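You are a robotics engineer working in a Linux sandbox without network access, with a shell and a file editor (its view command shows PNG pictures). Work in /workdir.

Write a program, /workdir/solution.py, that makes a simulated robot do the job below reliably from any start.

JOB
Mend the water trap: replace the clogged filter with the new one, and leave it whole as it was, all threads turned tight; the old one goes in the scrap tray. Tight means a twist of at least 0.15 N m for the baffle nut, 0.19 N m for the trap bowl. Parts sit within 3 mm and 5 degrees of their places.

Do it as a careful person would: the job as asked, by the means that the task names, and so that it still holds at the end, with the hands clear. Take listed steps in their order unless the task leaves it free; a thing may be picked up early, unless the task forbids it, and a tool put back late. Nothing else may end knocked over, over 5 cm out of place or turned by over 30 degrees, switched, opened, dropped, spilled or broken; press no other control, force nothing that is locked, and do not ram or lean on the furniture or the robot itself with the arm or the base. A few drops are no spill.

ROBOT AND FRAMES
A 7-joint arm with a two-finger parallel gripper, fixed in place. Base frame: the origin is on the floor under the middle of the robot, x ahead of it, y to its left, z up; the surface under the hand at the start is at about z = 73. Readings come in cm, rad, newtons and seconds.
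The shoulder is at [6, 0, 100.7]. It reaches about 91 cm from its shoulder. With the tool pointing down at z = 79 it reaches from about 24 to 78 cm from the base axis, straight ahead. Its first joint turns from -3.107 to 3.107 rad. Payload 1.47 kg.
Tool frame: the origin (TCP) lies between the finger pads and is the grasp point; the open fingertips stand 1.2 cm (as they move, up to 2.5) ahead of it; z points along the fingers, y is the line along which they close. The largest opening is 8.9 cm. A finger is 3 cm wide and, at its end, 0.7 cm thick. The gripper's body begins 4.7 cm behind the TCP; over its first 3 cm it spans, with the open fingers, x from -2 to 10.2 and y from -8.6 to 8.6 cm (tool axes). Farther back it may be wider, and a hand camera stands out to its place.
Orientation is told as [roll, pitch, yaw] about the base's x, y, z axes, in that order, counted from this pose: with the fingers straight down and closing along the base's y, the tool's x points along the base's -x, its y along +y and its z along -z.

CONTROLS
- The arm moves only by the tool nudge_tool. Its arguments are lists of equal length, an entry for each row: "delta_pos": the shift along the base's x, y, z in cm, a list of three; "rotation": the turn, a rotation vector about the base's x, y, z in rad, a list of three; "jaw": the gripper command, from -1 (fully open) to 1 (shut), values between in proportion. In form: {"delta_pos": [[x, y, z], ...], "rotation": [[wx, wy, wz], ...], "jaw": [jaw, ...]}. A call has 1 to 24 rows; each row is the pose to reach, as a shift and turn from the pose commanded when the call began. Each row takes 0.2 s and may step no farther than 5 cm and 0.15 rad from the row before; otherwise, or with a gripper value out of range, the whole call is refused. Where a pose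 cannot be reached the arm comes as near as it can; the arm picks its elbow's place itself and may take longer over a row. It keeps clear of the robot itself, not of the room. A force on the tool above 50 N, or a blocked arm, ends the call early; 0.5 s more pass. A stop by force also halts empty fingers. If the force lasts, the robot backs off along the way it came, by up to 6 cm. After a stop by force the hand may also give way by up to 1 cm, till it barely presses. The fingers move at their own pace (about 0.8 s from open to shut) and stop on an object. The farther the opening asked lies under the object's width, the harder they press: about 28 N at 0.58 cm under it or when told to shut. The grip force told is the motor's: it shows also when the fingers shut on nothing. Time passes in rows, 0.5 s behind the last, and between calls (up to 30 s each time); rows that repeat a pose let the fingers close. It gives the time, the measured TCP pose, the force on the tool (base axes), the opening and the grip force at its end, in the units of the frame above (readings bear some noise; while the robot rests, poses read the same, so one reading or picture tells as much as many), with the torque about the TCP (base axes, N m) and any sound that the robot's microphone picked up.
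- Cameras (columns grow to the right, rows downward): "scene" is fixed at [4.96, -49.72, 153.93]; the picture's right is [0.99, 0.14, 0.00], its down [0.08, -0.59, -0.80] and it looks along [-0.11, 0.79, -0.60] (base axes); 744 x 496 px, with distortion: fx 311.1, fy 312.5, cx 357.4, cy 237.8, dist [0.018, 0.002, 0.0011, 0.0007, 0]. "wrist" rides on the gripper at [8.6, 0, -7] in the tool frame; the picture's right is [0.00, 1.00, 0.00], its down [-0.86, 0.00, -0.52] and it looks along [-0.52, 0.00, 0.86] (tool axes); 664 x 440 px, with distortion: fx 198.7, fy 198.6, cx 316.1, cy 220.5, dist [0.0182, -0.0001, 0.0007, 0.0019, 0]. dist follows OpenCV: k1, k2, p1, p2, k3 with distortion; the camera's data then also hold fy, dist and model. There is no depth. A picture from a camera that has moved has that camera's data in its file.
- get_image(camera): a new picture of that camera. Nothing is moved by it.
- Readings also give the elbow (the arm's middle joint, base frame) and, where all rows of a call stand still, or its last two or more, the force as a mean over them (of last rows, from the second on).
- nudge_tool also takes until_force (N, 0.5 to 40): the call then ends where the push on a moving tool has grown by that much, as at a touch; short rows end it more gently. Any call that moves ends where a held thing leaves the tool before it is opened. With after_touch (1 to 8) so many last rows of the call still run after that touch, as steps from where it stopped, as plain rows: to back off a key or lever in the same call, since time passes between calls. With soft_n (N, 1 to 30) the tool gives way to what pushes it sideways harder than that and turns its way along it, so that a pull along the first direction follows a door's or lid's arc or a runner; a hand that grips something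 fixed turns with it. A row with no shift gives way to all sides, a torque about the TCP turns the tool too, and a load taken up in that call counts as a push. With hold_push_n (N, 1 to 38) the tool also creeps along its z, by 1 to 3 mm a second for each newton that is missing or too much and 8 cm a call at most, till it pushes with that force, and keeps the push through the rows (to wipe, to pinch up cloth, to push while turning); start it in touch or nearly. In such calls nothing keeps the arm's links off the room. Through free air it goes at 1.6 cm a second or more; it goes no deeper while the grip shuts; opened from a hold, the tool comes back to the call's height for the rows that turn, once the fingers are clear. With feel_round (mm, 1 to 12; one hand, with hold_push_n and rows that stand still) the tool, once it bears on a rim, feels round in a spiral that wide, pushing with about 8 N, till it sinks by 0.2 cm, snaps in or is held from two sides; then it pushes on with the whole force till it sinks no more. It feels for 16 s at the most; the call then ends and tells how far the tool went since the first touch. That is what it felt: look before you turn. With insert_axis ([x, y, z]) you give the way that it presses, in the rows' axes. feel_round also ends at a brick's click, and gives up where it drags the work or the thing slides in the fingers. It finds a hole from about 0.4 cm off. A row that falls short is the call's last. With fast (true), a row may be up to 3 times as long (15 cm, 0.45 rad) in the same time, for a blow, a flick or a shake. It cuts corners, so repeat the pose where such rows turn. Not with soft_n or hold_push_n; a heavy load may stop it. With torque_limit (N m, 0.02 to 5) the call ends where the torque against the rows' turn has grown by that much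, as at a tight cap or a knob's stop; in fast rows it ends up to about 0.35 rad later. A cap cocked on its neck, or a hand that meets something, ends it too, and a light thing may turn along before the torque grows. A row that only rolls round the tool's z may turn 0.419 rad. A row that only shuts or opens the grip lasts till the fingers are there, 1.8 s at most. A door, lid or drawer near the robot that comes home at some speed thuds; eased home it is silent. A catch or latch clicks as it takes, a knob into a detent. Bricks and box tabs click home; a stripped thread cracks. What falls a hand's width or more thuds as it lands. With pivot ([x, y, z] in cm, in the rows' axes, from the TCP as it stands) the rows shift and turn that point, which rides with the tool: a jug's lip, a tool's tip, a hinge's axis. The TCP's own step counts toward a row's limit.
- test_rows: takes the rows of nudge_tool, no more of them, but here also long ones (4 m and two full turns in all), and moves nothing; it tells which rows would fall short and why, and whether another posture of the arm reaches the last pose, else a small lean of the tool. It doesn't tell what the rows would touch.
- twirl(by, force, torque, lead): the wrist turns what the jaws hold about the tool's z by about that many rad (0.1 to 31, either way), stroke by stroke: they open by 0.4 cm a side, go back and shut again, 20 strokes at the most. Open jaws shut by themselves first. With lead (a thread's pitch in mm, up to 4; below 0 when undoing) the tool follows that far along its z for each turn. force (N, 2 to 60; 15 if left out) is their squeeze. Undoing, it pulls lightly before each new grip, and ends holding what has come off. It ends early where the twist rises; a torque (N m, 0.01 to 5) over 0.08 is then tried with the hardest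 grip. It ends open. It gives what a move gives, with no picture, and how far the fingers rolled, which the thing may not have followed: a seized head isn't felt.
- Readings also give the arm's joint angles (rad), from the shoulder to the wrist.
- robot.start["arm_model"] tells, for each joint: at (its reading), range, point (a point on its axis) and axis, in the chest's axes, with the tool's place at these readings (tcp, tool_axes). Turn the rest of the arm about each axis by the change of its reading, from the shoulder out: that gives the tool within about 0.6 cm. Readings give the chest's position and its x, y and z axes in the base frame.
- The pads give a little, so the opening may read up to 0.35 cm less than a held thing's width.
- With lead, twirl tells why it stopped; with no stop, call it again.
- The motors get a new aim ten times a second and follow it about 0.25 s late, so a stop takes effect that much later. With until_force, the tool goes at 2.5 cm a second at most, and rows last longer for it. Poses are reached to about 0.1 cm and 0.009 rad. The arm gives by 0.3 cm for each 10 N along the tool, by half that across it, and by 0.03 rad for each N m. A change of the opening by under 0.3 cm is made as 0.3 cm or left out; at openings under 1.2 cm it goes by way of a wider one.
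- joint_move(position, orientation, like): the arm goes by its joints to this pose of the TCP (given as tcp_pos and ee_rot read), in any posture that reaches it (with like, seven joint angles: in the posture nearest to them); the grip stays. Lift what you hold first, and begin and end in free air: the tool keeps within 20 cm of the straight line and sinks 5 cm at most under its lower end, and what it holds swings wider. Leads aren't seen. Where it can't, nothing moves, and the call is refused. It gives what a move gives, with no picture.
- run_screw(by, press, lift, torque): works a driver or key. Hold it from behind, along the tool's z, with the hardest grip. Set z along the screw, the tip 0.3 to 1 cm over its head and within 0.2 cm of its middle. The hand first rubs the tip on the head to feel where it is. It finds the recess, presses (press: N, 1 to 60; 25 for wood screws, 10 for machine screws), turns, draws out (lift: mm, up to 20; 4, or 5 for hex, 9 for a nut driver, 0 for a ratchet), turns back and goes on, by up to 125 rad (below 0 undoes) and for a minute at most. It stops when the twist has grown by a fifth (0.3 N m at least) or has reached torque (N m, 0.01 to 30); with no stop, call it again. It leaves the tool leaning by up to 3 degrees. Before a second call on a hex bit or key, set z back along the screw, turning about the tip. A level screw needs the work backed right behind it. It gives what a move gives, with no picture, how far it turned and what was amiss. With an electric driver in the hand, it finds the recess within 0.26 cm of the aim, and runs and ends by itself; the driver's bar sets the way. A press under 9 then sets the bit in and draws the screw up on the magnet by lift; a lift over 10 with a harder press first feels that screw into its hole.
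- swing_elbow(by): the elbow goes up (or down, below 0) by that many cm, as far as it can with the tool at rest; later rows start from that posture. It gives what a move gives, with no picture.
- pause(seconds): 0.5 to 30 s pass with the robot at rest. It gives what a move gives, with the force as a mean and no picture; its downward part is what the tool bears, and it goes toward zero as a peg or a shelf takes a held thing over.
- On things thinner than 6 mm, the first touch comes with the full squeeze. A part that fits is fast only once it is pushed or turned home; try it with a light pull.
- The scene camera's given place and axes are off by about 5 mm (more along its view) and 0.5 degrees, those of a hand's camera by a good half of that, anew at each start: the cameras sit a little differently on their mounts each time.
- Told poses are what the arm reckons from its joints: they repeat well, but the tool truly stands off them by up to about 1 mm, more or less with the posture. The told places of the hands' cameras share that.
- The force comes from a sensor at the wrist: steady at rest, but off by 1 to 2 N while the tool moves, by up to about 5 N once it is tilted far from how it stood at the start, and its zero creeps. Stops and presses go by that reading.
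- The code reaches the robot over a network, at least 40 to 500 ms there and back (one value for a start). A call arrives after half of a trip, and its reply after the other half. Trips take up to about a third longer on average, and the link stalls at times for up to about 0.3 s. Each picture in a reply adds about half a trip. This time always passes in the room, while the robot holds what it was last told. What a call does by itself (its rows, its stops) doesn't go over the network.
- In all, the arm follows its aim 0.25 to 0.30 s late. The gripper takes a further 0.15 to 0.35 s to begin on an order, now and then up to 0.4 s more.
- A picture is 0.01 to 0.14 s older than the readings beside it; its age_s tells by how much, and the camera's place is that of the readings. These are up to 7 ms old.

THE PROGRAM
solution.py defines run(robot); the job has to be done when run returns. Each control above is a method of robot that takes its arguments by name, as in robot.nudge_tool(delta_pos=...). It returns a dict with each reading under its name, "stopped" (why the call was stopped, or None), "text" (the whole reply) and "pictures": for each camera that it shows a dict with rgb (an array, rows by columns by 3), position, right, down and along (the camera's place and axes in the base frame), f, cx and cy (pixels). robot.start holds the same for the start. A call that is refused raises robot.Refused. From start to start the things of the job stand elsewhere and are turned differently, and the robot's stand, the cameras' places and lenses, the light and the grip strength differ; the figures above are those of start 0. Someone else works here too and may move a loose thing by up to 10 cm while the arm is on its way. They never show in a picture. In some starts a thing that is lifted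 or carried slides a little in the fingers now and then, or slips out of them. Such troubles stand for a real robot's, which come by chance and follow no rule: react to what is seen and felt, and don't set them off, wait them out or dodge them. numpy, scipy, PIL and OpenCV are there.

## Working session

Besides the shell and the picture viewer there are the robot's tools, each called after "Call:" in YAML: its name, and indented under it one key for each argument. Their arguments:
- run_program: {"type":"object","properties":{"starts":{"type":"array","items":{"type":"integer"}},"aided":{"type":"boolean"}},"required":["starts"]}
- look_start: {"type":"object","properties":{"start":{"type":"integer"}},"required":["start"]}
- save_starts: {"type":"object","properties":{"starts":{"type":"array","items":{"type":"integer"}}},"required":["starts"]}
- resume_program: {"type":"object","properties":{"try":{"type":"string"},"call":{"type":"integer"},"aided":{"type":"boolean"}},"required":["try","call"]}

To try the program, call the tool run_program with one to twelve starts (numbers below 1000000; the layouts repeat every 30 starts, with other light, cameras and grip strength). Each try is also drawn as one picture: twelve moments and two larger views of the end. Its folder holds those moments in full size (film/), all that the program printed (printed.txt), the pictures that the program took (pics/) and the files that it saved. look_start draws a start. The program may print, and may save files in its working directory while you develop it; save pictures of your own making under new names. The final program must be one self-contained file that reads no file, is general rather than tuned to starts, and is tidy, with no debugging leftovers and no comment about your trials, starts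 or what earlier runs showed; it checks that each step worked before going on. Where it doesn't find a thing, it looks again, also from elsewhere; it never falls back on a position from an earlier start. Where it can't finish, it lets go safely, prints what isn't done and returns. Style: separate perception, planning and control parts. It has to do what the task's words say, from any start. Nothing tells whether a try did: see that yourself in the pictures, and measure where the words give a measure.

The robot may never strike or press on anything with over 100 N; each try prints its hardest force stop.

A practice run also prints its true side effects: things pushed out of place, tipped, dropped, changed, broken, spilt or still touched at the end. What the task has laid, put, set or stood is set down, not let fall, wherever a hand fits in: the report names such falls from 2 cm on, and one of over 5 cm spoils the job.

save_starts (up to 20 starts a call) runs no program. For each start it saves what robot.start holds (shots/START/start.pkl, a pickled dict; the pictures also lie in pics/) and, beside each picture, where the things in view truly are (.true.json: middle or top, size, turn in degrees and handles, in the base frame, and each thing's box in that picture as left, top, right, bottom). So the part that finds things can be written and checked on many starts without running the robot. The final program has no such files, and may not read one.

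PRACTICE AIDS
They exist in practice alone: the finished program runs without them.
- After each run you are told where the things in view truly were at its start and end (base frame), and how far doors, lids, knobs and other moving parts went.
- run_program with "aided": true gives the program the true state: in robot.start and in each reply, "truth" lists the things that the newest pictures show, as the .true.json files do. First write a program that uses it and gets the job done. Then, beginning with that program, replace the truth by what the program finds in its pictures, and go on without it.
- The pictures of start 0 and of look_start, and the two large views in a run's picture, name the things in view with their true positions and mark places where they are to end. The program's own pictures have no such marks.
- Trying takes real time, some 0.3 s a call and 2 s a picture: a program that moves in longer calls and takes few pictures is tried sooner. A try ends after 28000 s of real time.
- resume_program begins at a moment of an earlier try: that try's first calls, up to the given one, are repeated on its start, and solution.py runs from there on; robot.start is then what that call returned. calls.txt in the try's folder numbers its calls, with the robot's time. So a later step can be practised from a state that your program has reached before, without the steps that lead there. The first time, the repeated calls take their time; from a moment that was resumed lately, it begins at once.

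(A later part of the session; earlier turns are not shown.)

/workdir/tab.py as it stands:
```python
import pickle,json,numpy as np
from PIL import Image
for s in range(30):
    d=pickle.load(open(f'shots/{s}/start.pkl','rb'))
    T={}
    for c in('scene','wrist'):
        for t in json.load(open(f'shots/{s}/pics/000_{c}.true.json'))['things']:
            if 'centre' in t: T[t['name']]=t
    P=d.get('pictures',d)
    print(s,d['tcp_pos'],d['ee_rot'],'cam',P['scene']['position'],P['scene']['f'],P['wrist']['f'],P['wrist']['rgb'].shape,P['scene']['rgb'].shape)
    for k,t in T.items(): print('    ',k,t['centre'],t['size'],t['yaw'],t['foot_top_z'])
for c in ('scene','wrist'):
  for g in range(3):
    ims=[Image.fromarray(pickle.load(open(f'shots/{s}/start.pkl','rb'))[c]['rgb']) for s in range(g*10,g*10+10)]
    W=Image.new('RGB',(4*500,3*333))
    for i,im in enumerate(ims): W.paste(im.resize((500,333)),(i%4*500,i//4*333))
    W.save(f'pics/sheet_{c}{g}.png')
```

```bash
cd /workdir; cat runs/013_start0/printed.txt | cut -c1-170; python3 tab.py | head -40
```

```text
rim 20.4 [69.06, 25.02, 86.91] -1.2 F [0.  0.  0.4] M 0.01 5.08 0.1 stopped in row 7: the force on the tool changed by
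guard 26.3 [68.98, 25.02, 83.43] -1.2 F [-0.08  0.06  0.04] M 0.0 5.52 27.8 
  in hand 27.4 bowl guard [ 0.02  0.02 -2.43] tilt 0 tcp [68.98 25.01 83.43] open 5.52 27.3
  pull 27.4 [68.98, 25.01, 83.43] -1.2 F [ 1.   0.4 -4.1] M -0.01 5.52 27.3 
  pull 28.4 [68.98, 25.01, 83.43] -1.2 F [ 6.6  3.4 -9.7] M -0.03 5.52 27.3 
  pull 29.4 [68.97, 25.01, 83.43] -1.2 F [ 11.8   5.2 -13.5] M -0.01 5.52 27.5 
  pull 30.4 [68.97, 25.01, 83.44] -1.2 F [ 16.4   6.9 -17.5] M -0.05 5.52 27.0 
  ! 31.4 None ['heard: pop']
  pull 31.4 [68.83, 24.9, 84.84] -1.2 F [ 6.9  2.8 -2.1] M -0.04 5.52 27.7 
set bowl guard 41.8 [50.09, 34.66, 79.01] -1.19 F [ 0.  -0.2  0.1] M 0.01 5.52 27.2 stopped in row 9: the force on the tool changed by
grip trap bowl 55.7 [69.08, 24.98, 83.65] -2.58 F [0.48 0.4  0.05] M -0.01 4.8 27.5 
  MOVED 116.9 trap bowl [69.0, 25.0, 83.3] -> [68.9, 25.1, 83.7] 137.0 -87.0 0 tcp [68.97 25.01 84.49]
off after 8 116.9 [68.97, 25.01, 84.49] -0.22 F [ 0.03 -0.1  -0.29] M 0.0 4.63 27.7 
  in hand 118.5 trap bowl [-0.05  0.07 -0.75] tilt 0 tcp [68.93 25.02 91.45] open 4.63 28.3
  in hand 121.4 trap bowl [-0.04  0.03 -1.37] tilt 1 tcp [36.1  29.15 91.57] open 4.63 27.3
set trap bowl 125.0 [36.16, 29.17, 79.16] -1.19 F [ 0.  -0.3  0.7] M -0.01 4.63 27.5 stopped in row 7: the force on the tool changed by
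grip baffle nut 142.3 [69.04, 24.99, 85.49] -2.75 F [ 0.18 -0.63  0.24] M 0.0 2.4 27.9 
  MOVED 247.2 baffle nut [69.0, 25.0, 83.8] -> [69.0, 25.0, 84.2] -135.0 0.0 0 tcp [68.99 25.01 86.28]
off after 14 247.2 [68.99, 25.01, 86.28] -0.39 F [ 0.03 -0.06 -0.24] M -0.01 2.4 27.3 
  in hand 248.4 baffle nut [ 0.03  0.03 -2.15] tilt 0 tcp [68.97 24.99 90.05] open 2.4 28.1
set baffle nut 255.7 [37.53, 44.83, 75.85] -0.39 F [-0.2 -0.1  0.7] M -0.02 2.4 27.7 stopped in row 9: the force on the tool changed by
  in hand 269.3 clogged filter [ 0.05  0.03 -2.17] tilt 0 tcp [69.06 25.03 89.07] open 2.4 28.1
set clogged filter 277.1 [56.07, 20.8, 77.31] -0.23 F [-0.1  0.1  0.3] M -0.01 2.4 27.9 stopped in row 9: the force on the tool changed by
picked new filter 289.8 [59.39, 29.63, 76.97] -0.07 F [-0.06  0.03  0.  ] M 0.02 2.56 28.0 
  in hand 289.8 new filter [ 0.01 -0.03 -2.27] tilt 0 tcp [59.39 29.63 76.97] open 2.56 28.0
{'name': 'new filter', 'centre': [69.0, 25.0, 86.2], 'size': [2.6, 2.6, 3.4], 'yaw': 74.0, 'tilt': 1, 'foot_top_z': [84.5, 88.0]}
filter in 301.5 [69.03, 24.98, 83.17] -1.19 F [-0.1  0.   0.3] M 0.0 2.56 28.3 stopped in row 21: the force on the tool changed b
{'name': 'new filter', 'centre': [69.1, 25.0, 80.9], 'size': [2.6, 2.6, 3.4], 'yaw': 74.0, 'tilt': 0, 'foot_top_z': [79.2, 82.6]}
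picked baffle nut 314.8 [37.5, 44.63, 75.83] -0.39 F [ 0.02  0.1  -0.03] M 0.0 2.4 28.3 
  in hand 314.8 baffle nut [ 0.02 -0.02 -2.03] tilt 0 tcp [37.5  44.63 75.83] open 2.4 28.3
{'name': 'baffle nut', 'centre': [69.0, 25.0, 85.4], 'size': [3.2, 3.2, 1.5], 'yaw': 0.0, 'tilt': 0, 'foot_top_z': [84.7, 86.2]}
nut on 327.4 [69.0, 24.96, 85.95] -0.4 F [ 0.3 -0.2  0.2] M -0.03 2.4 28.2 stopped in row 12: the force on the tool changed b
engaged? 330.8 [69.03, 24.97, 85.91] -2.76 F [ 2.56 -2.08 -3.39] M 0.02 2.4 28.0 
stop 31.31 of 32.99 425.8 [69.0, 24.98, 85.48] -1.07 F [-0.7 -0.2  1.3] M -0.2 2.4 27.6 stopped in row 8: the torque grew by the amount as
     [0.19, 0.12, 0.06] 2.4
     [0.23, 0.17, 0.14] 2.4
     [0.19, 0.12, 0.18] 2.4
     [0.3, 0.25, 0.17] 2.4
     [0.45, 0.34, 0.24] 2.44
tight 31.505999999999993 {'name': 'baffle nut', 'centre': [69.0, 25.0, 83.3], 'size': [3.2, 3.2, 1.5], 'yaw': -3.0, 'tilt': 0, 'foot_top_z': [82.6, 84.1]}
picked trap bowl 454.8 [36.09, 29.17, 78.64] -0.22 F [0.07 0.22 0.06] M 0.0 4.72 27.7 
  in hand 454.8 trap bowl [ 0.01  0.03 -0.84] tilt 0 tcp [36.09 29.17 78.64] open 4.72 27.7
{'name': 'trap bowl', 'centre': [69.0, 25.0, 90.4], 'size': [4.8, 4.8, 9.6], 'yaw': -144.0, 'tilt': 0, 'foot_top_z': [85.6, 95.2]}
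bowl on 464.7 [68.98, 24.99, 84.29] -0.23 F [0.3 0.3 0.5] M -0.02 4.72 27.7 stopped in row 20: the force on the tool changed b
engaged? 468.5 [69.03, 24.97, 84.2] -2.58 F [ 2.5   1.22 -4.07] M -0.02 4.72 27.1 
stop 18.53 of 18.85 526.5 [69.0, 24.94, 83.68] -2.23 F [ 0.  -0.4  0.1] M -0.2 4.8 27.4 stopped in row 19: the torque grew by the amount a
     [0.21, 0.21, 0.2] 4.8
     [0.22, 0.21, 0.21] 4.8
     [0.25, 0.23, 0.24] 4.8
     [0.28, 0.28, 0.27] 4.8
     [0.34, 0.31, 0.29] 4.8
tight 18.729999999999993 {'name': 'trap bowl', 'centre': [69.0, 25.0, 82.8], 'size': [4.8, 4.8, 9.6], 'yaw': -137.0, 'tilt': 0, 'foot_top_z': [78.0, 87.6]}
picked bowl guard 555.7 [50.11, 34.58, 79.05] -1.19 F [0.17 0.13 0.27] M 0.0 5.52 27.7 
  in hand 555.7 bowl guard [-0.01  0.   -2.45] tilt 0 tcp [50.11 34.58 79.05] open 5.52 27.7
guard on 567.4 [69.02, 24.99, 83.61] -1.19 F [ 0.2 -0.1  0.9] M -0.01 5.52 27.4 stopped in row 21: the force on the tool changed b
rim 574.8 [69.03, 25.06, 87.04] -1.19 F [0.  0.2 1.1] M 0.0 5.16 0.2 stopped in row 13: the force on the tool changed b
  press 575.8 [69.06, 25.06, 87.02] -1.19 F [-0.4  0.1  4. ] M 0.0 5.16 0.5 
  press 576.8 [69.1, 25.04, 86.96] -1.19 F [-1.9 -0.8  7.7] M 0.0 5.21 2.0 
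  press 577.8 [69.18, 25.05, 86.95] -1.19 F [-3.8 -1.2 10.5] M -0.01 5.28 3.0 
  press 578.8 [69.23, 25.07, 86.93] -1.19 F [-5.6 -2.5 14.6] M 0.0 5.33 5.4 
  press 580.0 [69.23, 25.04, 86.91] -1.19 F [-6.5 -2.2 17.9] M -0.01 5.35 6.1 
  press 581.5 [69.28, 25.09, 86.92] -1.2 F [-9.  -4.1 22.7] M 0.0 5.35 8.3 
  ! 582.4 None ['heard: snap']
  press 582.4 [69.3, 25.08, 86.76] -1.2 F [-12.4  -5.3  24.8] M 0.02 5.44 11.4 
DONE
0 [41.21, 33.94, 107.9] [-0.002, -0.002, 0.0] cam [  4.96 -49.72 153.93] 311.1 198.7 (440, 664, 3) (496, 744, 3)
     new filter [59.4, 29.6, 74.7] [2.6, 2.6, 3.4] 138.0 [73.0, 76.4]
     baffle nut [69.0, 25.0, 83.3] [3.2, 3.2, 1.5] -90.0 [82.6, 84.1]
     trap bowl [69.0, 25.0, 82.8] [4.8, 4.8, 9.6] -90.0 [78.0, 87.6]
     bowl guard [69.0, 25.0, 81.0] [5.6, 5.6, 7.2] -90.0 [77.4, 84.6]
     scrap tray [55.9, 20.7, 74.1] [10.0, 8.0, 2.2] 99.0 [73.0, 75.2]
1 [39.76, -6.24, 106.82] [0.0, 0.0, 0.002] cam [ 22.2   49.9  153.88] 381.3 198.7 (440, 664, 3) (496, 744, 3)
     new filter [59.6, 20.5, 74.7] [2.6, 2.6, 3.4] -55.0 [73.0, 76.4]
     baffle nut [69.0, 25.0, 83.3] [3.2, 3.2, 1.5] -90.0 [82.6, 84.1]
     trap bowl [69.0, 25.0, 82.8] [4.8, 4.8, 9.6] -90.0 [78.0, 87.6]
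     bowl guard [69.0, 25.0, 81.0] [5.6, 5.6, 7.2] -90.0 [77.4, 84.6]
     clogged filter [69.0, 25.0, 80.9] [2.6, 2.6, 3.4] -90.0 [79.2, 82.6]
2 [38.59, -6.59, 105.46] [0.0, 0.0, 0.0] cam [  5.27  64.9  137.94] 348.7 198.7 (440, 664, 3) (496, 744, 3)
     new filter [53.8, 28.9, 74.7] [2.6, 2.6, 3.4] -94.0 [73.0, 76.4]
     baffle nut [64.0, 25.0, 83.3] [3.2, 3.2, 1.5] -90.0 [82.6, 84.1]
     trap bowl [64.0, 25.0, 82.8] [4.8, 4.8, 9.6] -90.0 [78.0, 87.6]
     bowl guard [64.0, 25.0, 81.0] [5.6, 5.6, 7.2] -90.0 [77.4, 84.6]
     clogged filter [64.0, 25.0, 80.9] [2.6, 2.6, 3.4] -90.0 [79.2, 82.6]
3 [33.75, 41.38, 111.18] [0.0, 0.0, 0.0] cam [ 21.98 -64.66 138.05] 321.4 198.7 (440, 664, 3) (496, 744, 3)
     new filter [72.6, 23.8, 74.7] [2.6, 2.6, 3.4] -87.0 [73.0, 76.4]
     baffle nut [64.0, 20.0, 83.3] [3.2, 3.2, 1.5] -90.0 [82.6, 84.1]
     trap bowl [64.0, 20.0, 82.8] [4.8, 4.8, 9.6] -90.0 [78.0, 87.6]
     bowl guard [64.0, 20.0, 81.0] [5.6, 5.6, 7.2] -90.0 [77.4, 84.6]
     scrap tray [45.6, 22.5, 74.1] [10.0, 8.0, 2.2] -95.0 [73.0, 75.2]
4 [43.99, -14.36, 113.09] [-0.002, 0.0, 0.0] cam [  5.21  64.8  137.95] 375.6 198.7 (440, 664, 3) (496, 744, 3)
     new filter [54.5, 24.2, 74.7] [2.6, 2.6, 3.4] 123.0 [73.0, 76.4]
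     baffle nut [64.0, 25.0, 83.3] [3.2, 3.2, 1.5] -90.0 [82.6, 84.1]
     trap bowl [64.0, 25.0, 82.8] [4.8, 4.8, 9.6] -90.0 [78.0, 87.6]
     bowl guard [64.0, 25.0, 81.0] [5.6, 5.6, 7.2] -90.0 [77.4, 84.6]
     clogged filter [64.0, 25.0, 80.9] [2.6, 2.6, 3.4] -90.0 [79.2, 82.6]
5 [41.92, 19.88, 113.98] [0.0, 0.0, 0.0] cam [ 22.17 -49.71 138.02] 363.9 198.7 (440, 664, 3) (496, 744, 3)
     new filter [59.7, 24.2, 74.7] [2.6, 2.6, 3.4] -56.0 [73.0, 76.4]
     baffle nut [69.0, 25.0, 83.3] [3.2, 3.2, 1.5] -90.0 [82.6, 84.1]
     trap bowl [69.0, 25.0, 82.8] [4.8, 4.8, 9.6] -90.0 [78.0, 87.6]
     bowl guard [69.0, 25.0, 81.0] [5.6, 5.6, 7.2] -90.0 [77.4, 84.6]
     scrap tray [51.2, 25.0, 74.1] [10.0, 8.0, 2.2] -90.0 [73.0, 75.2]
6 [39.13, 34.08, 106.98] [0.0, -0.004, 0.002] cam [ 22.2  -49.74 138.02] 303.2 198.7 (440, 664, 3) (496, 744, 3)
     new filter [77.9, 9.5, 74.7] [2.6, 2.6, 3.4] -60.0 [73.0, 76.4]
     baffle nut [69.0, 5.0, 83.3] [3.2, 3.2, 1.5] -90.0 [82.6, 84.1]
     trap bowl [69.0, 5.0, 82.8] [4.8, 4.8, 9.6] -90.0 [78.0, 87.6]Traceback (most recent call last):
  File "/workdir/tab.py", line 14, in <module>
    ims=[Image.fromarray(pickle.load(open(f'shots/{s}/start.pkl','rb'))[c]['rgb']) for s in range(g*10,g*10+10)]
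                         ~~~~~~~~~~~~~~~~~~~~~~~~~~~~~~~~~~~~~~~~~~~~~~^^^
KeyError: 'scene'
```

```bash
cd /workdir; sed -n 1,26p runs/013_start5/printed.txt | cut -c1-230; sed -n 1,45p runs/013_start5/calls.txt | cut -c1-260; ls runs/013_start5 | head -80
```

```text
rim 21.8 [69.03, 24.97, 86.85] -1.19 F [0.2 0.  0.8] M 0.0 5.08 0.0 stopped in row 10: the force on the tool changed b
guard 28.5 [69.0, 24.96, 83.42] -1.19 F [-0.14 -0.14  0.09] M 0.0 5.51 27.5 
  in hand 29.7 bowl guard [-0.05  0.01 -2.42] tilt 0 tcp [69.   24.96 83.42] open 5.51 27.7
  pull 29.7 [69.0, 24.96, 83.42] -1.19 F [ 1.   0.3 -4.1] M 0.0 5.51 27.7 
  pull 30.7 [68.99, 24.96, 83.42] -1.2 F [ 7.2  2.7 -9.9] M -0.01 5.51 28.1 
  pull 31.8 [68.98, 24.96, 83.42] -1.2 F [ 16.    5.9 -15.6] M -0.02 5.51 28.2 
  ! 32.9 None ['heard: pop']
  pull 32.9 [68.78, 24.88, 84.3] -1.2 F [ 6.4  2.7 -3. ] M -0.03 5.51 27.4 
  pull 33.9 [68.77, 24.89, 84.44] -1.19 F [12.   4.3 -7. ] M 0.04 5.51 27.0 
  pull 35.0 [68.77, 24.89, 84.9] -1.2 F [12.8  5.5 -4.8] M -0.03 5.51 27.1 
  pull 36.1 [68.76, 24.89, 84.9] -1.2 F [16.7  6.2 -9.4] M -0.09 5.51 27.4 
  pull 37.1 [68.76, 24.89, 84.91] -1.2 F [ 20.7   8.2 -13.3] M -0.14 5.51 27.5 
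  pull 38.2 [68.75, 24.9, 84.93] -1.2 F [ 26.9  10.6 -17.7] M -0.22 5.51 27.4 
  pull 39.2 [68.75, 24.89, 85.63] -1.2 F [ 26.   11.1 -11.7] M -0.24 5.51 27.4 
  pull 40.3 [68.74, 24.89, 85.63] -1.2 F [ 31.1  13.4 -15.7] M -0.25 5.51 27.3 
  pull 41.3 [68.74, 24.89, 85.64] -1.2 F [ 33.7  13.5 -19.5] M -0.23 5.51 27.6 
  ! 42.9 stopped in row 2: the force on the tool passed its limit at 52 N (the readings are from after the stop); the commanded pose is now the measured one ['stops so far: 1, the hardest at 52 N']
  pull 42.9 [68.76, 24.9, 85.66] -1.2 F [ 6.6  2.3 -3.6] M -0.03 5.51 27.9 stopped in row 2: the force on the tool passed its
  ! 44.0 None ['stops so far: 1, the hardest at 52 N']
  pull 44.0 [68.75, 24.9, 86.02] -1.2 F [ 7.8  3.4 -3.4] M -0.05 5.51 27.3 
  ! 45.6 None ['stops so far: 1, the hardest at 52 N']
  ! 46.8 None ['stops so far: 1, the hardest at 52 N']
  ! 47.9 None ['stops so far: 1, the hardest at 52 N']
  ! 50.1 None ['stops so far: 1, the hardest at 52 N']
  ! 51.9 None ['stops so far: 1, the hardest at 52 N']
  ! 54.5 stopped in row 9: the force on the tool changed by as much as was asked; the commanded pose now lies on the row's line, as far along as the tool got ['stops so far: 1, the hardest at 52 N']
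1 1.5 s joint_move
2 1.6 s get_image
3 1.8 s get_image
4 4.3 s nudge_tool
5 4.4 s get_image
6 6.9 s nudge_tool
7 6.9 s get_image
8 10.1 s nudge_tool
9 10.1 s get_image
10 13.2 s nudge_tool
11 14.9 s nudge_tool
12 15.9 s nudge_tool
13 17.0 s nudge_tool
14 18.1 s nudge_tool
15 19.1 s nudge_tool
16 19.2 s get_image
17 21.8 s nudge_tool
18 23.0 s nudge_tool
19 24.7 s nudge_tool
20 25.9 s nudge_tool
21 26.0 s get_image
22 28.5 s nudge_tool
23 28.6 s get_image
24 29.7 s nudge_tool
25 30.7 s nudge_tool
26 31.8 s nudge_tool
27 32.9 s nudge_tool
28 33.9 s nudge_tool
29 35.0 s nudge_tool
30 36.1 s nudge_tool
31 37.1 s nudge_tool
32 38.2 s nudge_tool
33 39.2 s nudge_tool
34 40.3 s nudge_tool
35 41.3 s nudge_tool
36 42.9 s nudge_tool
37 44.0 s nudge_tool
38 45.6 s nudge_tool
39 46.8 s nudge_tool
40 47.9 s nudge_tool
41 48.0 s get_image
42 50.1 s nudge_tool
43 51.9 s nudge_tool
44 52.0 s get_image
45 54.5 s nudge_tool
001_survey.pkl
002_surveyscene.pkl
003_cal.pkl
004_cal.pkl
005_cal.pkl
006_rim.pkl
007_guard_around.pkl
008_guard_seated.pkl
009_bowl guard_lifted.pkl
010_bowl guard_low.pkl
011_bowl guard_parked.pkl
012_bowl_top.pkl
013_trap bowl_around.pkl
014_trap bowl_seated.pkl
015_trap bowl_lifted.pkl
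016_trap bowl_low.pkl
017_trap bowl_parked.pkl
018_nut_top.pkl
019_nut_top.pkl
020_baffle nut_around.pkl
021_baffle nut_seated.pkl
022_baffle nut_lifted.pkl
023_baffle nut_low.pkl
024_baffle nut_parked.pkl
025_old_top.pkl
026_old_seated.pkl
027_clogged filter_lifted.pkl
028_tray.pkl
029_trayscene.pkl
030_clogged filter_low.pkl
031_clogged filter_parked.pkl
032_new filter_find.pkl
033_new filter_near.pkl
034_new filter_between.pkl
035_new filter_gripped.pkl
036_new filter_lifted.pkl
037_new_over.pkl
038_new_seated.pkl
039_baffle nut_find.pkl
040_baffle nut_near.pkl
041_baffle nut_between.pkl
042_baffle nut_gripped.pkl
043_baffle nut_lifted.pkl
044_nut_over.pkl
045_nut_done.pkl
046_trap bowl_find.pkl
047_trap bowl_near.pkl
048_trap bowl_between.pkl
049_trap bowl_gripped.pkl
050_trap bowl_lifted.pkl
051_bowl_over.pkl
052_bowl_done.pkl
053_bowl guard_find.pkl
054_bowl guard_near.pkl
055_bowl guard_between.pkl
056_bowl guard_gripped.pkl
057_bowl guard_lifted.pkl
058_guard_over.pkl
059_done.pkl
calls.txt
film
film.png
pics
printed.txt
solution.py
```

```bash
cd /workdir; cat > dev/pk.py <<'E'
import pickle,glob,sys,numpy as np,cv2
from PIL import Image
def load(run,tag,i=0):
    f=sorted(glob.glob(f'/workdir/runs/{run}/[0-9][0-9][0-9]_{tag}.pkl'))
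    return pickle.load(open(f[i],'rb')) if len(f)>i else None
def sheet(ims,out,cols,scale=1,labels=None):
    ims=[cv2.resize(np.ascontiguousarray(i),None,fx=scale,fy=scale,interpolation=cv2.INTER_AREA if scale<1 else cv2.INTER_CUBIC) for i in ims]
    h=max(i.shape[0] for i in ims); w=max(i.shape[1] for i in ims)
    S=np.zeros((h*((len(ims)+cols-1)//cols),w*cols,3),np.uint8)
    for k,i in enumerate(ims):
        if i.ndim==2: i=np.dstack([i]*3)
        i=i.copy()
        if labels: cv2.putText(i,str(labels[k]),(3,13),0,0.45,(255,255,0),1)
        S[k//cols*h:k//cols*h+i.shape[0],k%cols*w:k%cols*w+i.shape[1]]=i
    Image.fromarray(S).save(out)
E
python3 - <<'E'
import sys; sys.path.insert(0,'/workdir/dev')
from pk import *
r='013_start0'
tags=[('survey',0),('surveyscene',0),('cal',0),('cal',1),('cal',2),('new filter_find',0)]
sheet([load(r,t,i)['pic']['rgb'] for t,i in tags],'/workdir/dev/v.png',2,1,[t for t,i in tags])
E
```

```text
(no output)
```

View /workdir/dev/v.png

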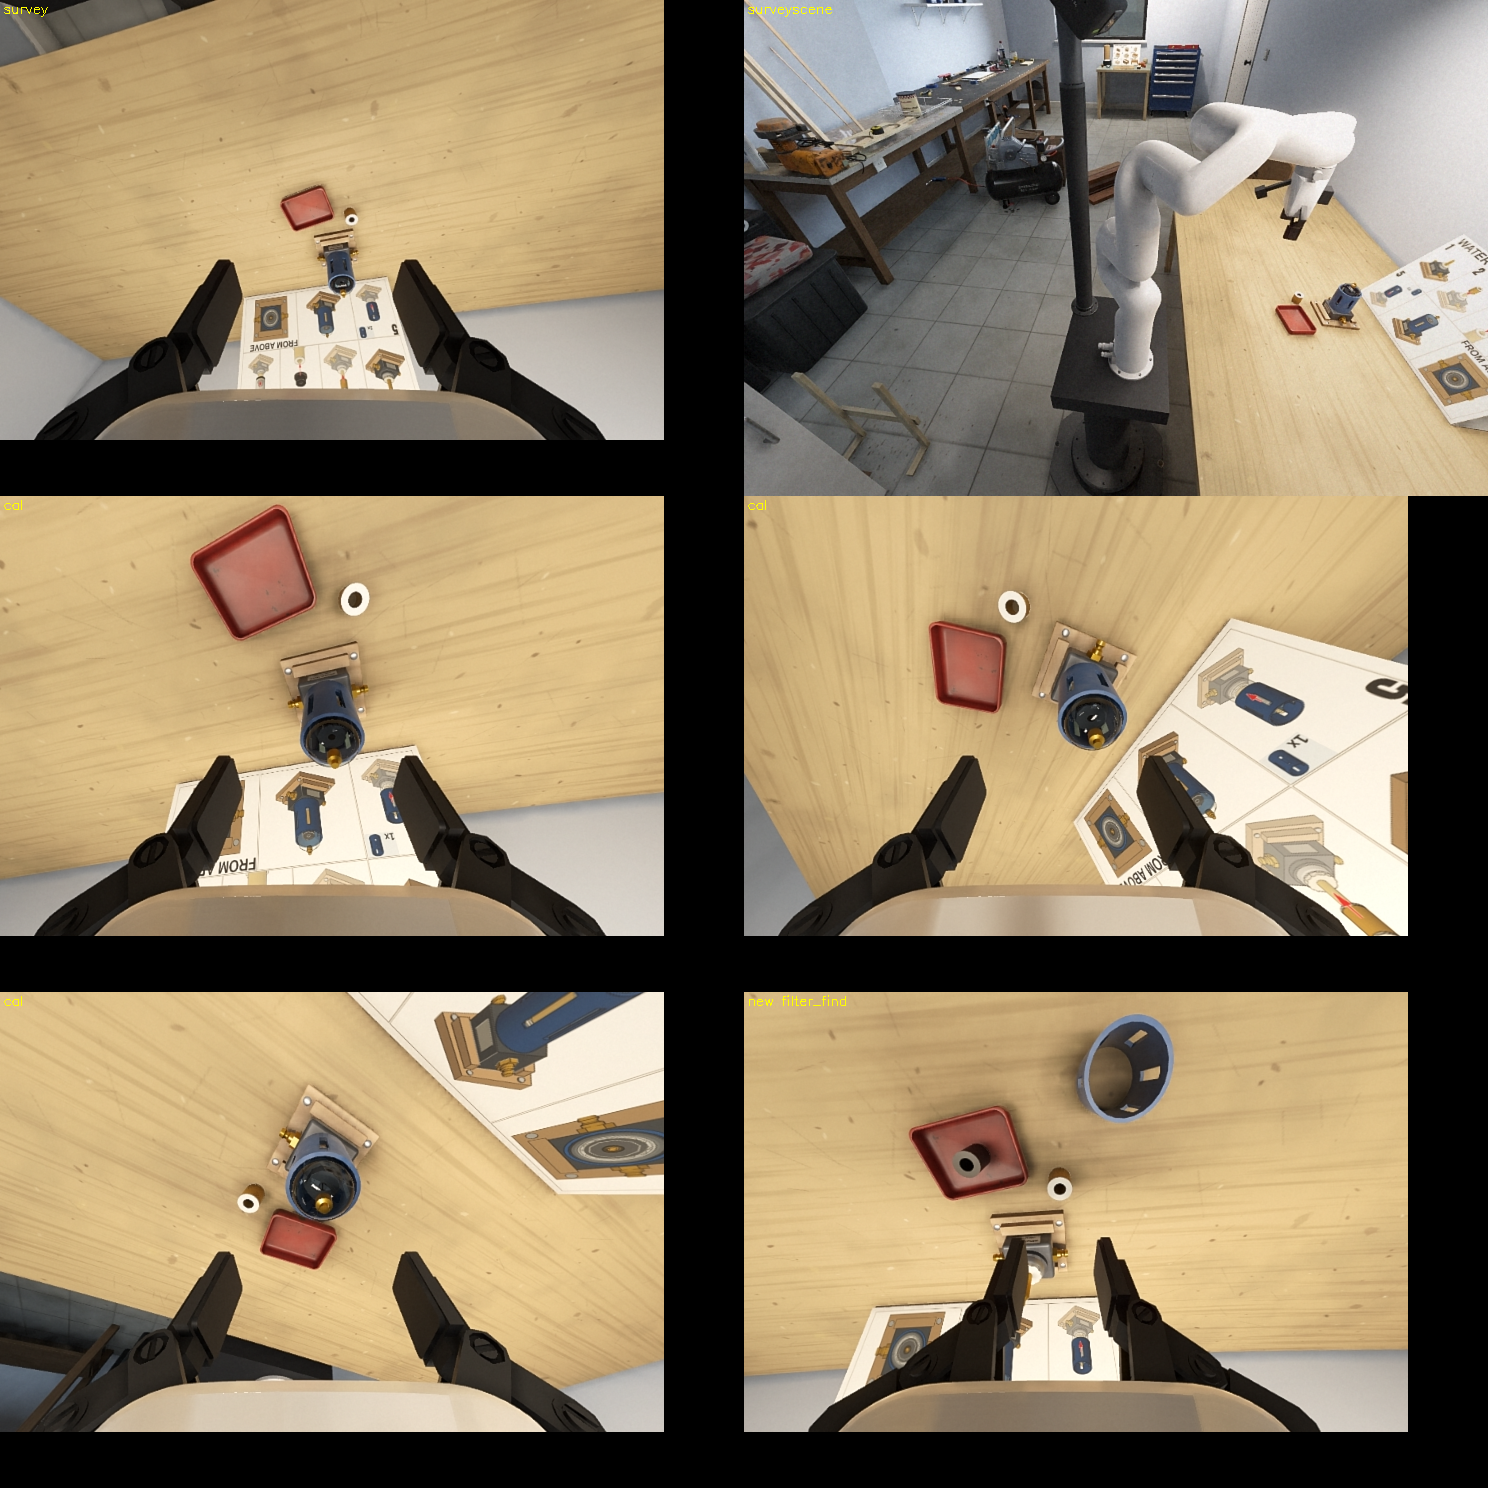

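```bash
cd /workdir; python3 - <<'E'
import sys; sys.path.insert(0,'/workdir/dev')
from pk import *
r='013_start1'
tags=[('trap bowl_find',0),('trap bowl_near',0),('trap bowl_lifted',1),('baffle nut_find',0),('baffle nut_near',0),('baffle nut_lifted',1),('new filter_near',0),('new filter_lifted',0),('new_over',0),('bowl guard_find',0),('bowl guard_near',0),('bowl guard_lifted',1),('bowl_top',0),('nut_top',0),('old_top',0),('new_seated',0),('nut_done',0),('done',0)]
sheet([load(r,t,i)['pic']['rgb'][110:390,176:456] for t,i in tags],'/workdir/dev/v.png',6,1,[t for t,i in tags])
E
```

```text
(no output)
```

View /workdir/dev/v.png

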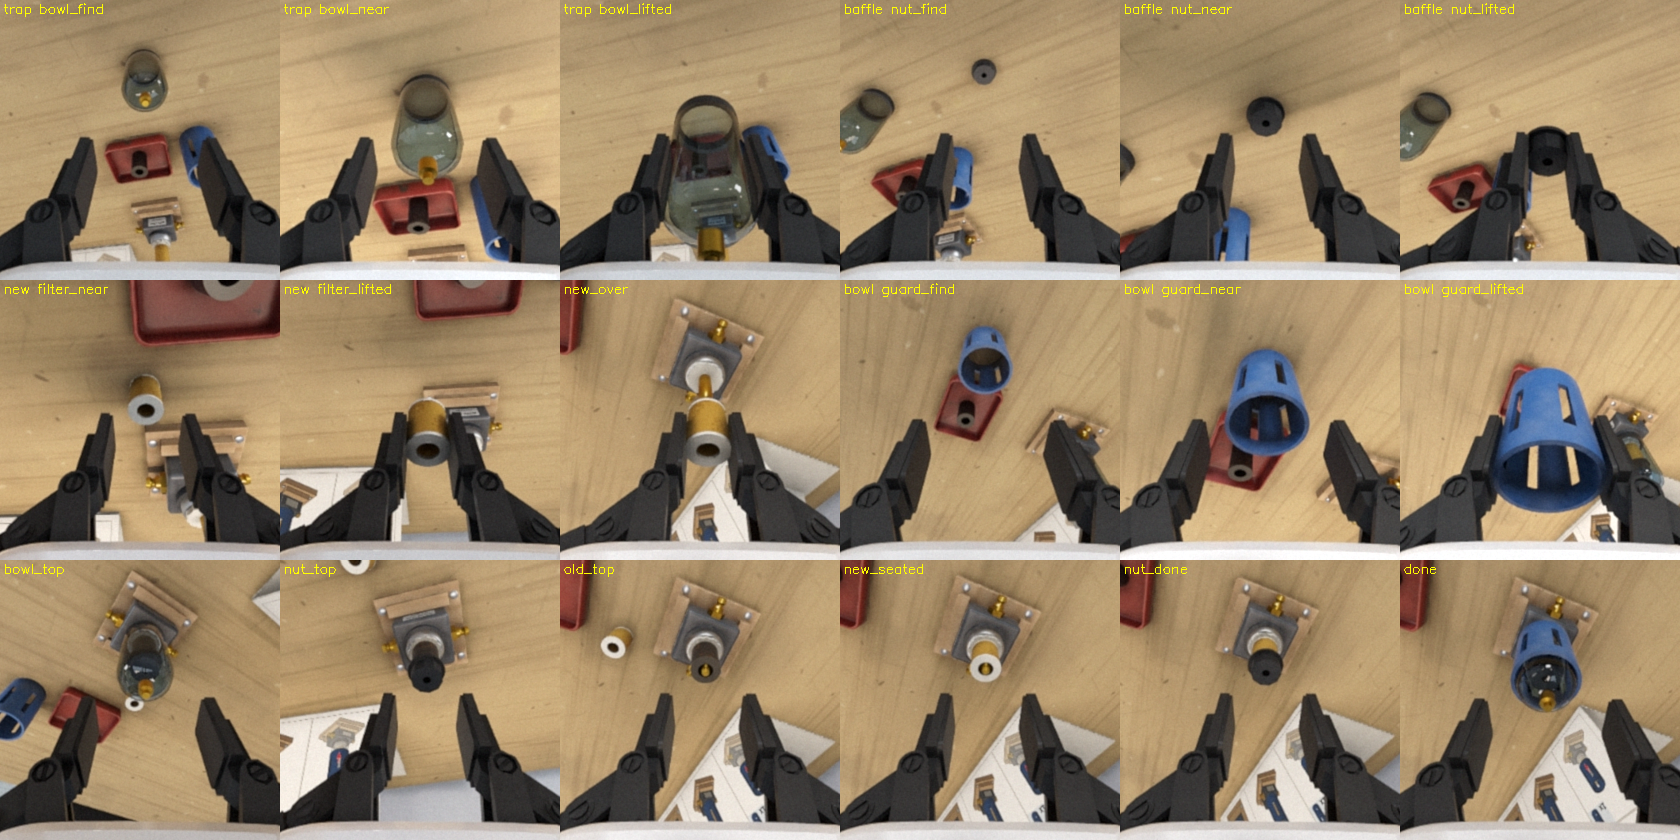

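```bash
cd /workdir; python3 - <<'E'
import sys,json,glob; sys.path.insert(0,'/workdir/dev')
from pk import *
from scipy.spatial.transform import Rotation as Rot
T={}
for s in range(30):
    d={}
    for f in glob.glob(f'shots/{s}/pics/*.true.json'):
        j=json.load(open(f)); j=j if isinstance(j,list) else j.get('things',j)
        for t in j: d[t['name']]=t
    T[s]=d
    g=lambda n:(d[n]['centre'][:2],d[n]['yaw']) if n in d and 'centre' in d[n] else None
    print(s,g('bowl guard')[0],'F',(g('new filter') or [None])[0],'T',g('scrap tray'),'L',g('water trap leaflet'))
pickle.dump(T,open('dev/T.pkl','wb'))
print(load('013_start0','survey')['truth'][-1], [t['name'] for t in load('013_start0','survey')['truth']])
ims=[]
for r in [0,1,2,4,5,8,9,10,11,18]:
    d=load(f'013_start{r}','trayscene'); p=d['pic']; l=d['last']
    R=Rot.from_euler('xyz',l['ee_rot']).as_matrix()@np.diag([-1,1,-1]); C=np.array([p['right'],p['down'],p['along']])
    def pr(q):
        X=C@(R@np.array(q,float)+l['tcp_pos']-p['position']); x=X[:2]/X[2]; x*=1+p['dist'][0]*(x@x); return np.array([p['cx']+p['f']*x[0],p['cy']+p['fy']*x[1]])
    c=pr([0,0,-10]).astype(int); im=np.pad(p['rgb'],((80,80),(80,80),(0,0)))[c[1]+20:c[1]+140,c[0]+20:c[0]+140]; im=cv2.resize(im,None,fx=3,fy=3,interpolation=cv2.INTER_CUBIC)
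    for q in [(0,0,0),(8.6,0,-7),(0,0,-10),(0,0,-20)]:
        u=(pr(q)-c+60+0.5)*3-0.5; cv2.circle(im,tuple(int(v) for v in u),3,(255,0,0),-1)
    ims.append(im)
sheet(ims,'dev/v.png',5)
E
```

```text
0 [69.0, 25.0] F [59.4, 29.6] T ([55.9, 20.7], 99.0) L None
1 [69.0, 25.0] F [59.6, 20.5] T None L None
2 [64.0, 25.0] F [53.8, 28.9] T None L None
3 [64.0, 20.0] F [72.6, 23.8] T ([45.6, 22.5], -95.0) L None
4 [64.0, 25.0] F [54.5, 24.2] T None L None
5 [69.0, 25.0] F [59.7, 24.2] T ([51.2, 25.0], -90.0) L None
6 [69.0, 5.0] F [77.9, 9.5] T None L None
7 [69.0, 20.0] F [82.2, 17.2] T None L ([80.6, -11.2], -83.0)
8 [64.0, 25.0] F [55.8, 25.8] T ([46.6, 21.4], -167.0) L None
9 [64.0, 30.0] F [54.6, 33.4] T None L None
10 [64.0, 30.0] F [54.3, 29.2] T ([44.8, 28.4], -51.0) L None
11 [64.0, 20.0] F [55.0, 21.6] T ([46.2, 20.0], -90.0) L None
12 [69.0, 20.0] F [76.5, 23.5] T None L None
13 [69.0, 5.0] F [80.2, 4.2] T None L None
14 [69.0, 5.0] F [80.9, 4.3] T None L None
15 [64.0, 20.0] F [54.7, 16.9] T None L None
16 [69.0, 20.0] F [58.2, 23.9] T None L None
17 [64.0, 30.0] F [55.0, 30.5] T None L None
18 [69.0, 30.0] F [59.3, 30.6] T ([51.2, 30.0], -90.0) L None
19 [69.0, 5.0] F [80.8, 7.0] T None L None
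20 [69.0, 15.0] F [60.5, 19.7] T ([51.2, 15.0], -90.0) L None
21 [64.0, 25.0] F [54.2, 21.5] T ([46.2, 25.0], -90.0) L None
22 [64.0, 15.0] F [54.7, 13.2] T None L None
23 [69.0, 20.0] F [59.9, 17.1] T ([51.2, 20.0], -90.0) L None
24 [69.0, 30.0] F [58.6, 25.4] T None L None
25 [64.0, 20.0] F [71.6, 15.5] T None L None
26 [64.0, 25.0] F [56.6, 20.9] T None L None
27 [64.0, 15.0] F [54.5, 18.1] T ([46.7, 10.6], 88.0) L ([77.9, -15.7], -80.0)
28 [69.0, 25.0] F [60.1, 20.8] T ([51.2, 28.0], -74.0) L None
29 [69.0, -5.0] F [80.1, -0.4] T ([51.2, -5.0], -90.0) L None
{'name': 'scrap tray', 'centre': [55.9, 20.7, 74.1], 'size': [10.0, 8.0, 2.2], 'yaw': 99.0, 'tilt': 0, 'foot_top_z': [73.0, 75.2]} ['new filter', 'baffle nut', 'trap bowl', 'bowl guard', 'scrap tray', 'scrap tray']Traceback (most recent call last):
  File "<stdin>", line 17, in <module>
TypeError: 'NoneType' object is not subscriptable
```

View /workdir/dev/v.png

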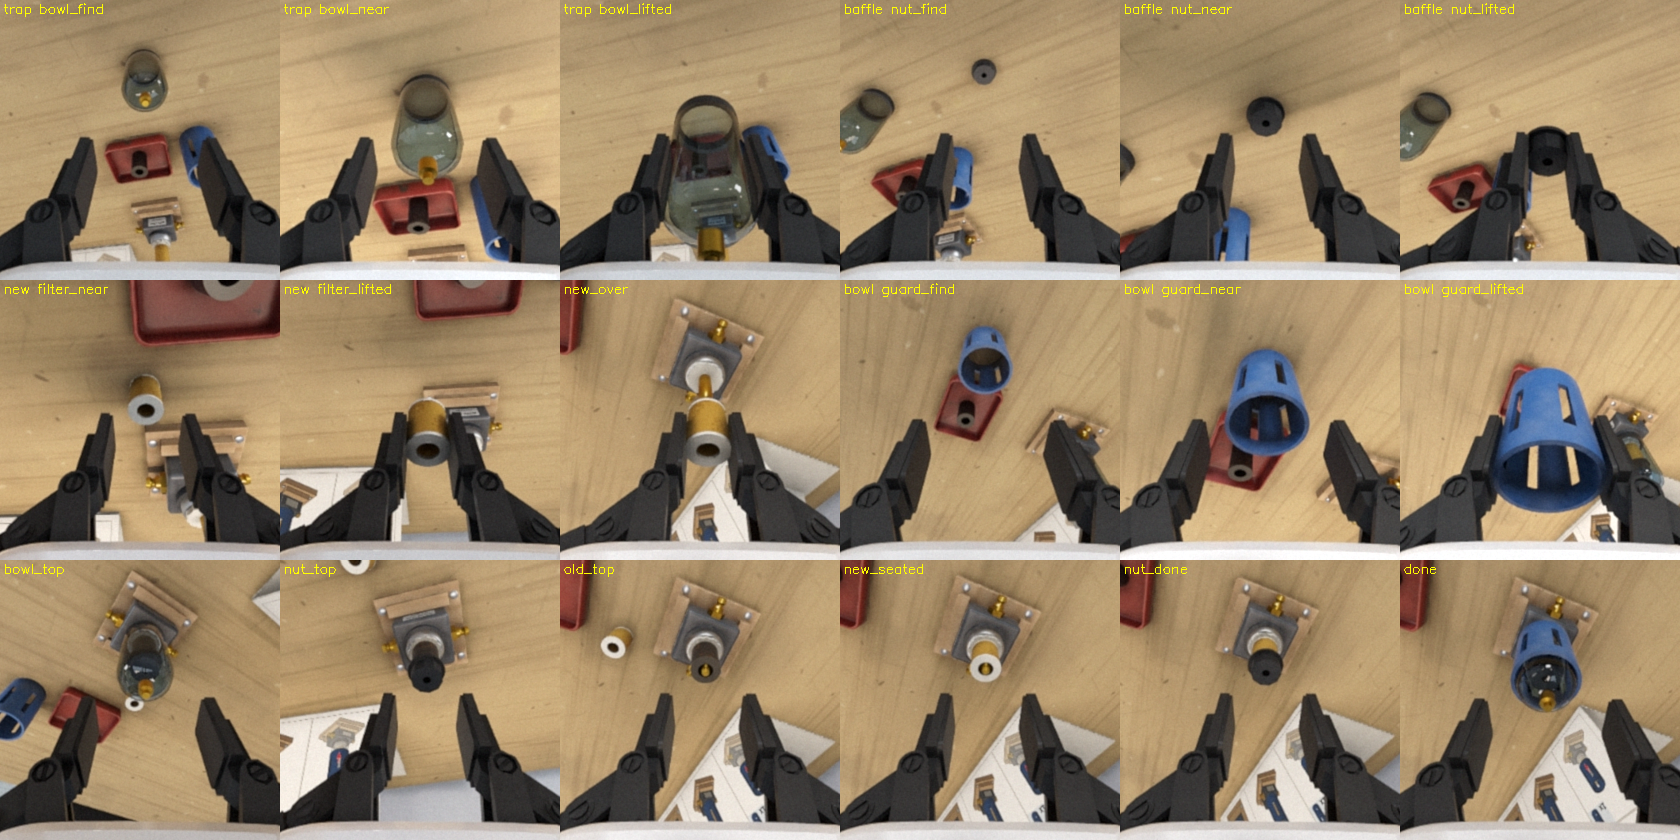

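```bash
cd /workdir; python3 - <<'E'
import sys,json,glob; sys.path.insert(0,'/workdir/dev')
from pk import *
from scipy.spatial.transform import Rotation as Rot
T={}
for s in range(30):
    d={}
    for f in glob.glob(f'shots/{s}/pics/*.true.json'):
        j=json.load(open(f)); j=j if isinstance(j,list) else j.get('things',j)
        for t in j:
            if 'centre' in t: d[t['name']]=t
    T[s]=d
pickle.dump(T,open('dev/T.pkl','wb'))
print([s for s in T if 'scrap tray' not in T[s]],[s for s in T if 'water trap leaflet' in T[s]])
ims=[]
for r in [0,1,2,4,5,8,10,11,18,9]:
    d=load(f'013_start{r}','trayscene') or load(f'013_start{r}','surveyscene'); p=d['pic']; l=d['last']
    R=Rot.from_euler('xyz',l['ee_rot']).as_matrix()@np.diag([-1,1,-1]); C=np.array([p['right'],p['down'],p['along']])
    def pr(q):
        X=C@(R@np.array(q,float)+l['tcp_pos']-p['position']); x=X[:2]/X[2]; x*=1+p['dist'][0]*(x@x); return np.array([p['cx']+p['f']*x[0],p['cy']+p['fy']*x[1]])
    c=pr([0,0,-10]).astype(int); im=np.pad(p['rgb'],((80,80),(80,80),(0,0)))[c[1]+20:c[1]+140,c[0]+20:c[0]+140]; im=cv2.resize(im,None,fx=3,fy=3,interpolation=cv2.INTER_CUBIC)
    for q in [(0,0,0),(8.6,0,-7),(0,0,-10),(0,0,-20)]:
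        u=(pr(q)-c+60+0.5)*3-0.5; cv2.circle(im,tuple(int(v) for v in u),3,(255,0,0),-1)
    ims.append(im)
sheet(ims,'dev/v.png',5)
E
```

```text
[1, 2, 4, 6, 7, 9, 12, 13, 14, 15, 16, 17, 19, 22, 24, 25, 26] [7, 27]
```

View /workdir/dev/v.png

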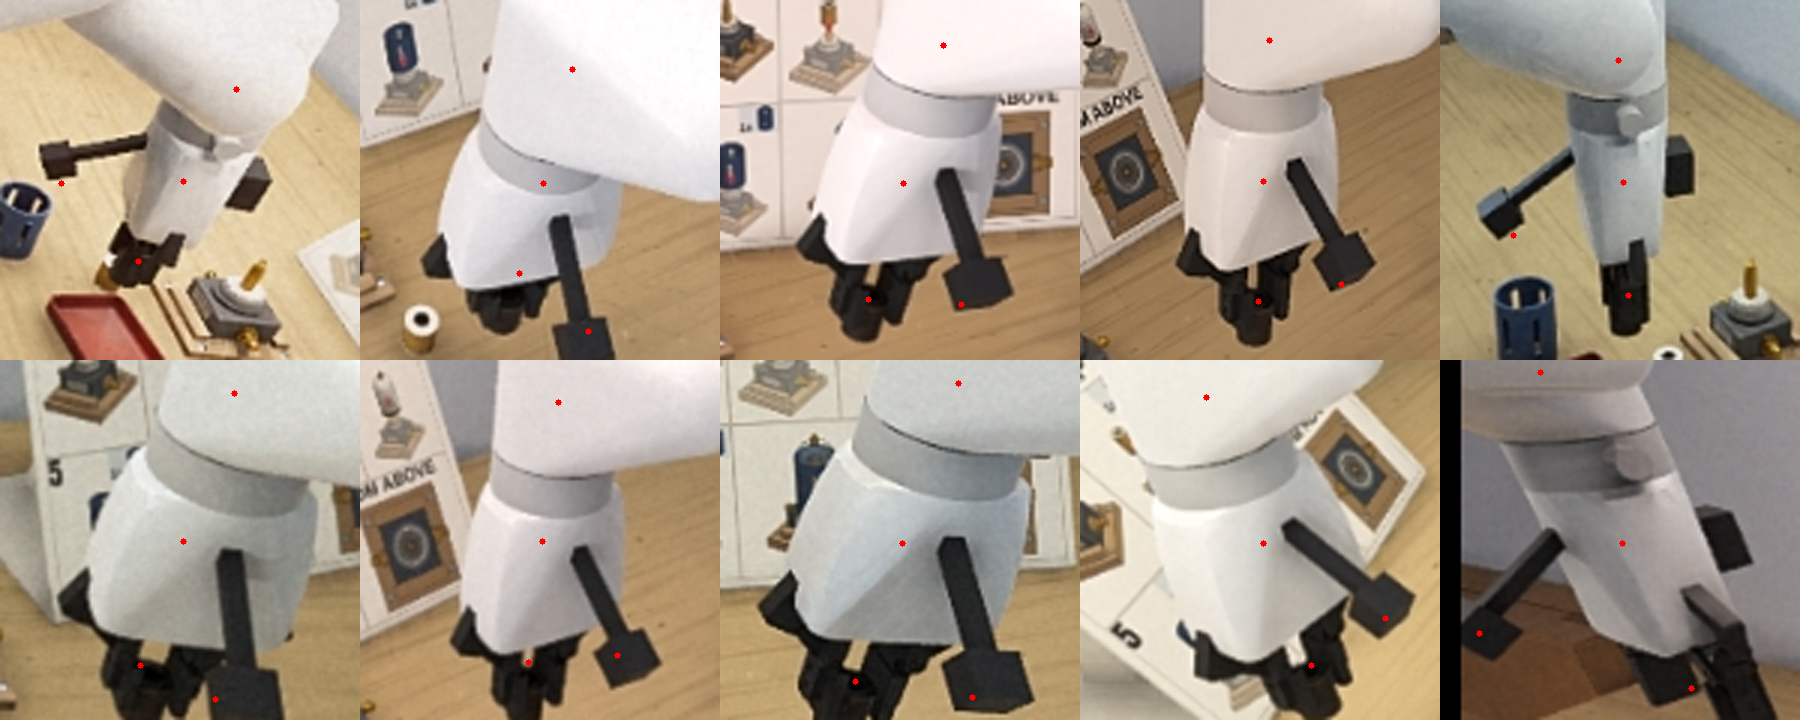

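```bash
cd /workdir; cat > dev/cs.py <<'E'
import sys; sys.path.insert(0,'/workdir/dev')
from pk import *
def proj(p,P):
    C=np.array([p['right'],p['down'],p['along']]); X=(np.asarray(P,float)-p['position'])@C.T; x=X[...,:2]/X[...,2:]; r=(x**2).sum(-1,keepdims=True); x=x*(1+p['dist'][0]*r)
    return x*[p['f'],p['fy']]+[p['cx'],p['cy']]
def samp(p,P):
    u=np.round(proj(p,P)).astype(int); h,w=p['rgb'].shape[:2]; ok=(u[:,0]>=0)&(u[:,0]<w)&(u[:,1]>=0)&(u[:,1]<h); u=u[ok]; return p['rgb'][u[:,1],u[:,0]].astype(float)+2
def lab(c): l=np.log(c); return np.stack([l[...,1],l[...,0]-l[...,1],l[...,2]-l[...,1]],-1)
E
python3 - <<'E'
import sys; sys.path.insert(0,'/workdir/dev')
from cs import *
np.set_printoptions(precision=2,suppress=True,linewidth=200)
G=np.stack(np.meshgrid(np.arange(28,60,1.),np.arange(-10,50,1.),[73.]),-1).reshape(-1,3)
def tr(d,n): return np.array([t for t in d['truth'] if t['name']==n and 'centre' in t][0]['centre'])
def ring(c,r,z,near=None):
    a=np.linspace(0,6.28,24) if near is None else np.arctan2(*(near[:2]-c[:2])[::-1])+np.linspace(-.8,.8,12)
    return np.c_[c[0]+r*np.cos(a),c[1]+r*np.sin(a),0*a+z]
for r in [0,1,2,5,8,10,11,18]:
    run=f'013_start{r}'; o=[]
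    for tag,n,f in [('survey','scrap tray',lambda c,e:ring(c,2,73.4)),('bowl guard_find','bowl guard',lambda c,e:ring(c,2.8,79.5,e)),('new filter_find','new filter',lambda c,e:ring(c,.95,76.4)),('new filter_near','new filter',lambda c,e:ring(c,.95,76.4)),('new filter_near','new filter',lambda c,e:ring(c,1.3,74.7,e)),('baffle nut_find','baffle nut',lambda c,e:ring(c,.8,74.2)),('trap bowl_find','trap bowl',lambda c,e:ring(c,1.5,78)),('trap bowl_find','trap bowl',lambda c,e:ring(c,1,74))]:
        d=load(run,tag); p=d['pic']; t=np.median(lab(samp(p,G)),0)
        if not o: o.append(t)
        o.append(np.median(lab(samp(p,f(tr(d,n),np.array(p['position'])))),0)-t)
    print(r,*o)
print('table per picture')
for r in [0,1,5]:
    print(r,*[np.median(lab(samp(load(f'013_start{r}',t)['pic'],G)),0) for t in ['survey','cal','tray','new filter_near','baffle nut_near','trap bowl_find','surveyscene']])
E
```

```text
0 [ 5.19  0.15 -0.33] [-0.42  0.39  0.14] [-0.73 -0.15  0.37] [ 0.24 -0.11  0.26] [-0.13 -0.14  0.26] [-1.02  0.29 -0.71] [-0.45 -0.08  0.25] [-0.61 -0.06  0.06] [-0.63 -0.03  0.04]
1 [ 5.12  0.15 -0.29] [-0.37  0.3   0.16] [-0.21 -0.36  0.57] [ 0.17 -0.11  0.21] [ 0.1 -0.1  0.2] [-0.65  0.15 -0.51] [-0.67 -0.09  0.25] [-0.72 -0.1   0.11] [-0.73 -0.05  0.07]
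2 [ 4.93  0.23 -0.31] [-0.43  0.3   0.19] [-0.14 -0.41  0.6 ] [ 0.37 -0.16  0.28] [ 0.2  -0.18  0.3 ] [-0.76  0.17 -0.54] [-0.67 -0.1   0.29] [-0.56 -0.13  0.14] [-0.75 -0.1   0.11]
5 [ 5.26  0.14 -0.32] [-0.24  0.24  0.19] [-0.37 -0.29  0.55] [ 0.24 -0.12  0.26] [-0.02 -0.17  0.28] [-0.96  0.22 -0.55] [-0.48 -0.09  0.23] [-0.59 -0.11  0.1 ] [-0.63 -0.08  0.06]
8 [ 5.09  0.23 -0.4 ] [-0.35  0.27  0.2 ] [-0.19 -0.29  0.53] [-0.05 -0.09  0.22] [-0.2   0.05  0.02] [-0.66  0.19 -0.61] [-0.56 -0.1   0.26] [-0.63 -0.14  0.12] [-0.77 -0.12  0.15]
10 [ 4.96  0.17 -0.3 ] [-0.35  0.27  0.18] [-0.46 -0.31  0.58] [ 0.28 -0.14  0.27] [ 0.05 -0.16  0.28] [-0.91  0.2  -0.58] [-0.55 -0.1   0.27] [-0.59 -0.1   0.11] [-0.67 -0.06  0.05]
11 [ 4.98  0.18 -0.34] [-0.26  0.26  0.18] [-0.5  -0.26  0.56] [ 0.28 -0.14  0.27] [-0.04 -0.17  0.3 ] [-1.    0.19 -0.53] [-0.6  -0.09  0.26] [-0.64 -0.1   0.1 ] [-0.61 -0.07  0.06]
18 [ 5.14  0.14 -0.35] [-0.28  0.26  0.18] [-0.46 -0.27  0.52] [ 0.28 -0.13  0.27] [ 0.14 -0.15  0.27] [-0.82  0.2  -0.58] [-0.55 -0.09  0.26] [-0.59 -0.08  0.09] [-0.7  -0.04  0.04]
table per picture
0 [ 5.19  0.15 -0.33] [ 5.2   0.15 -0.34] [ 5.2   0.15 -0.34] [ 5.    0.18 -0.34] [ 4.89  0.15 -0.31] [ 5.26  0.14 -0.33] [ 5.28  0.12 -0.24]
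1 [ 5.12  0.15 -0.29] [ 5.08  0.17 -0.31] [ 4.98  0.17 -0.3 ] [ 4.93  0.17 -0.3 ] [ 5.    0.14 -0.28] [ 5.04  0.15 -0.3 ] [ 4.99  0.19 -0.31]
5 [ 5.26  0.14 -0.32] [ 5.15  0.15 -0.33] [ 5.08  0.15 -0.33] [ 4.95  0.16 -0.33] [ 5.    0.13 -0.3 ] [ 5.27  0.14 -0.32] [ 5.07  0.1  -0.3 ]
```

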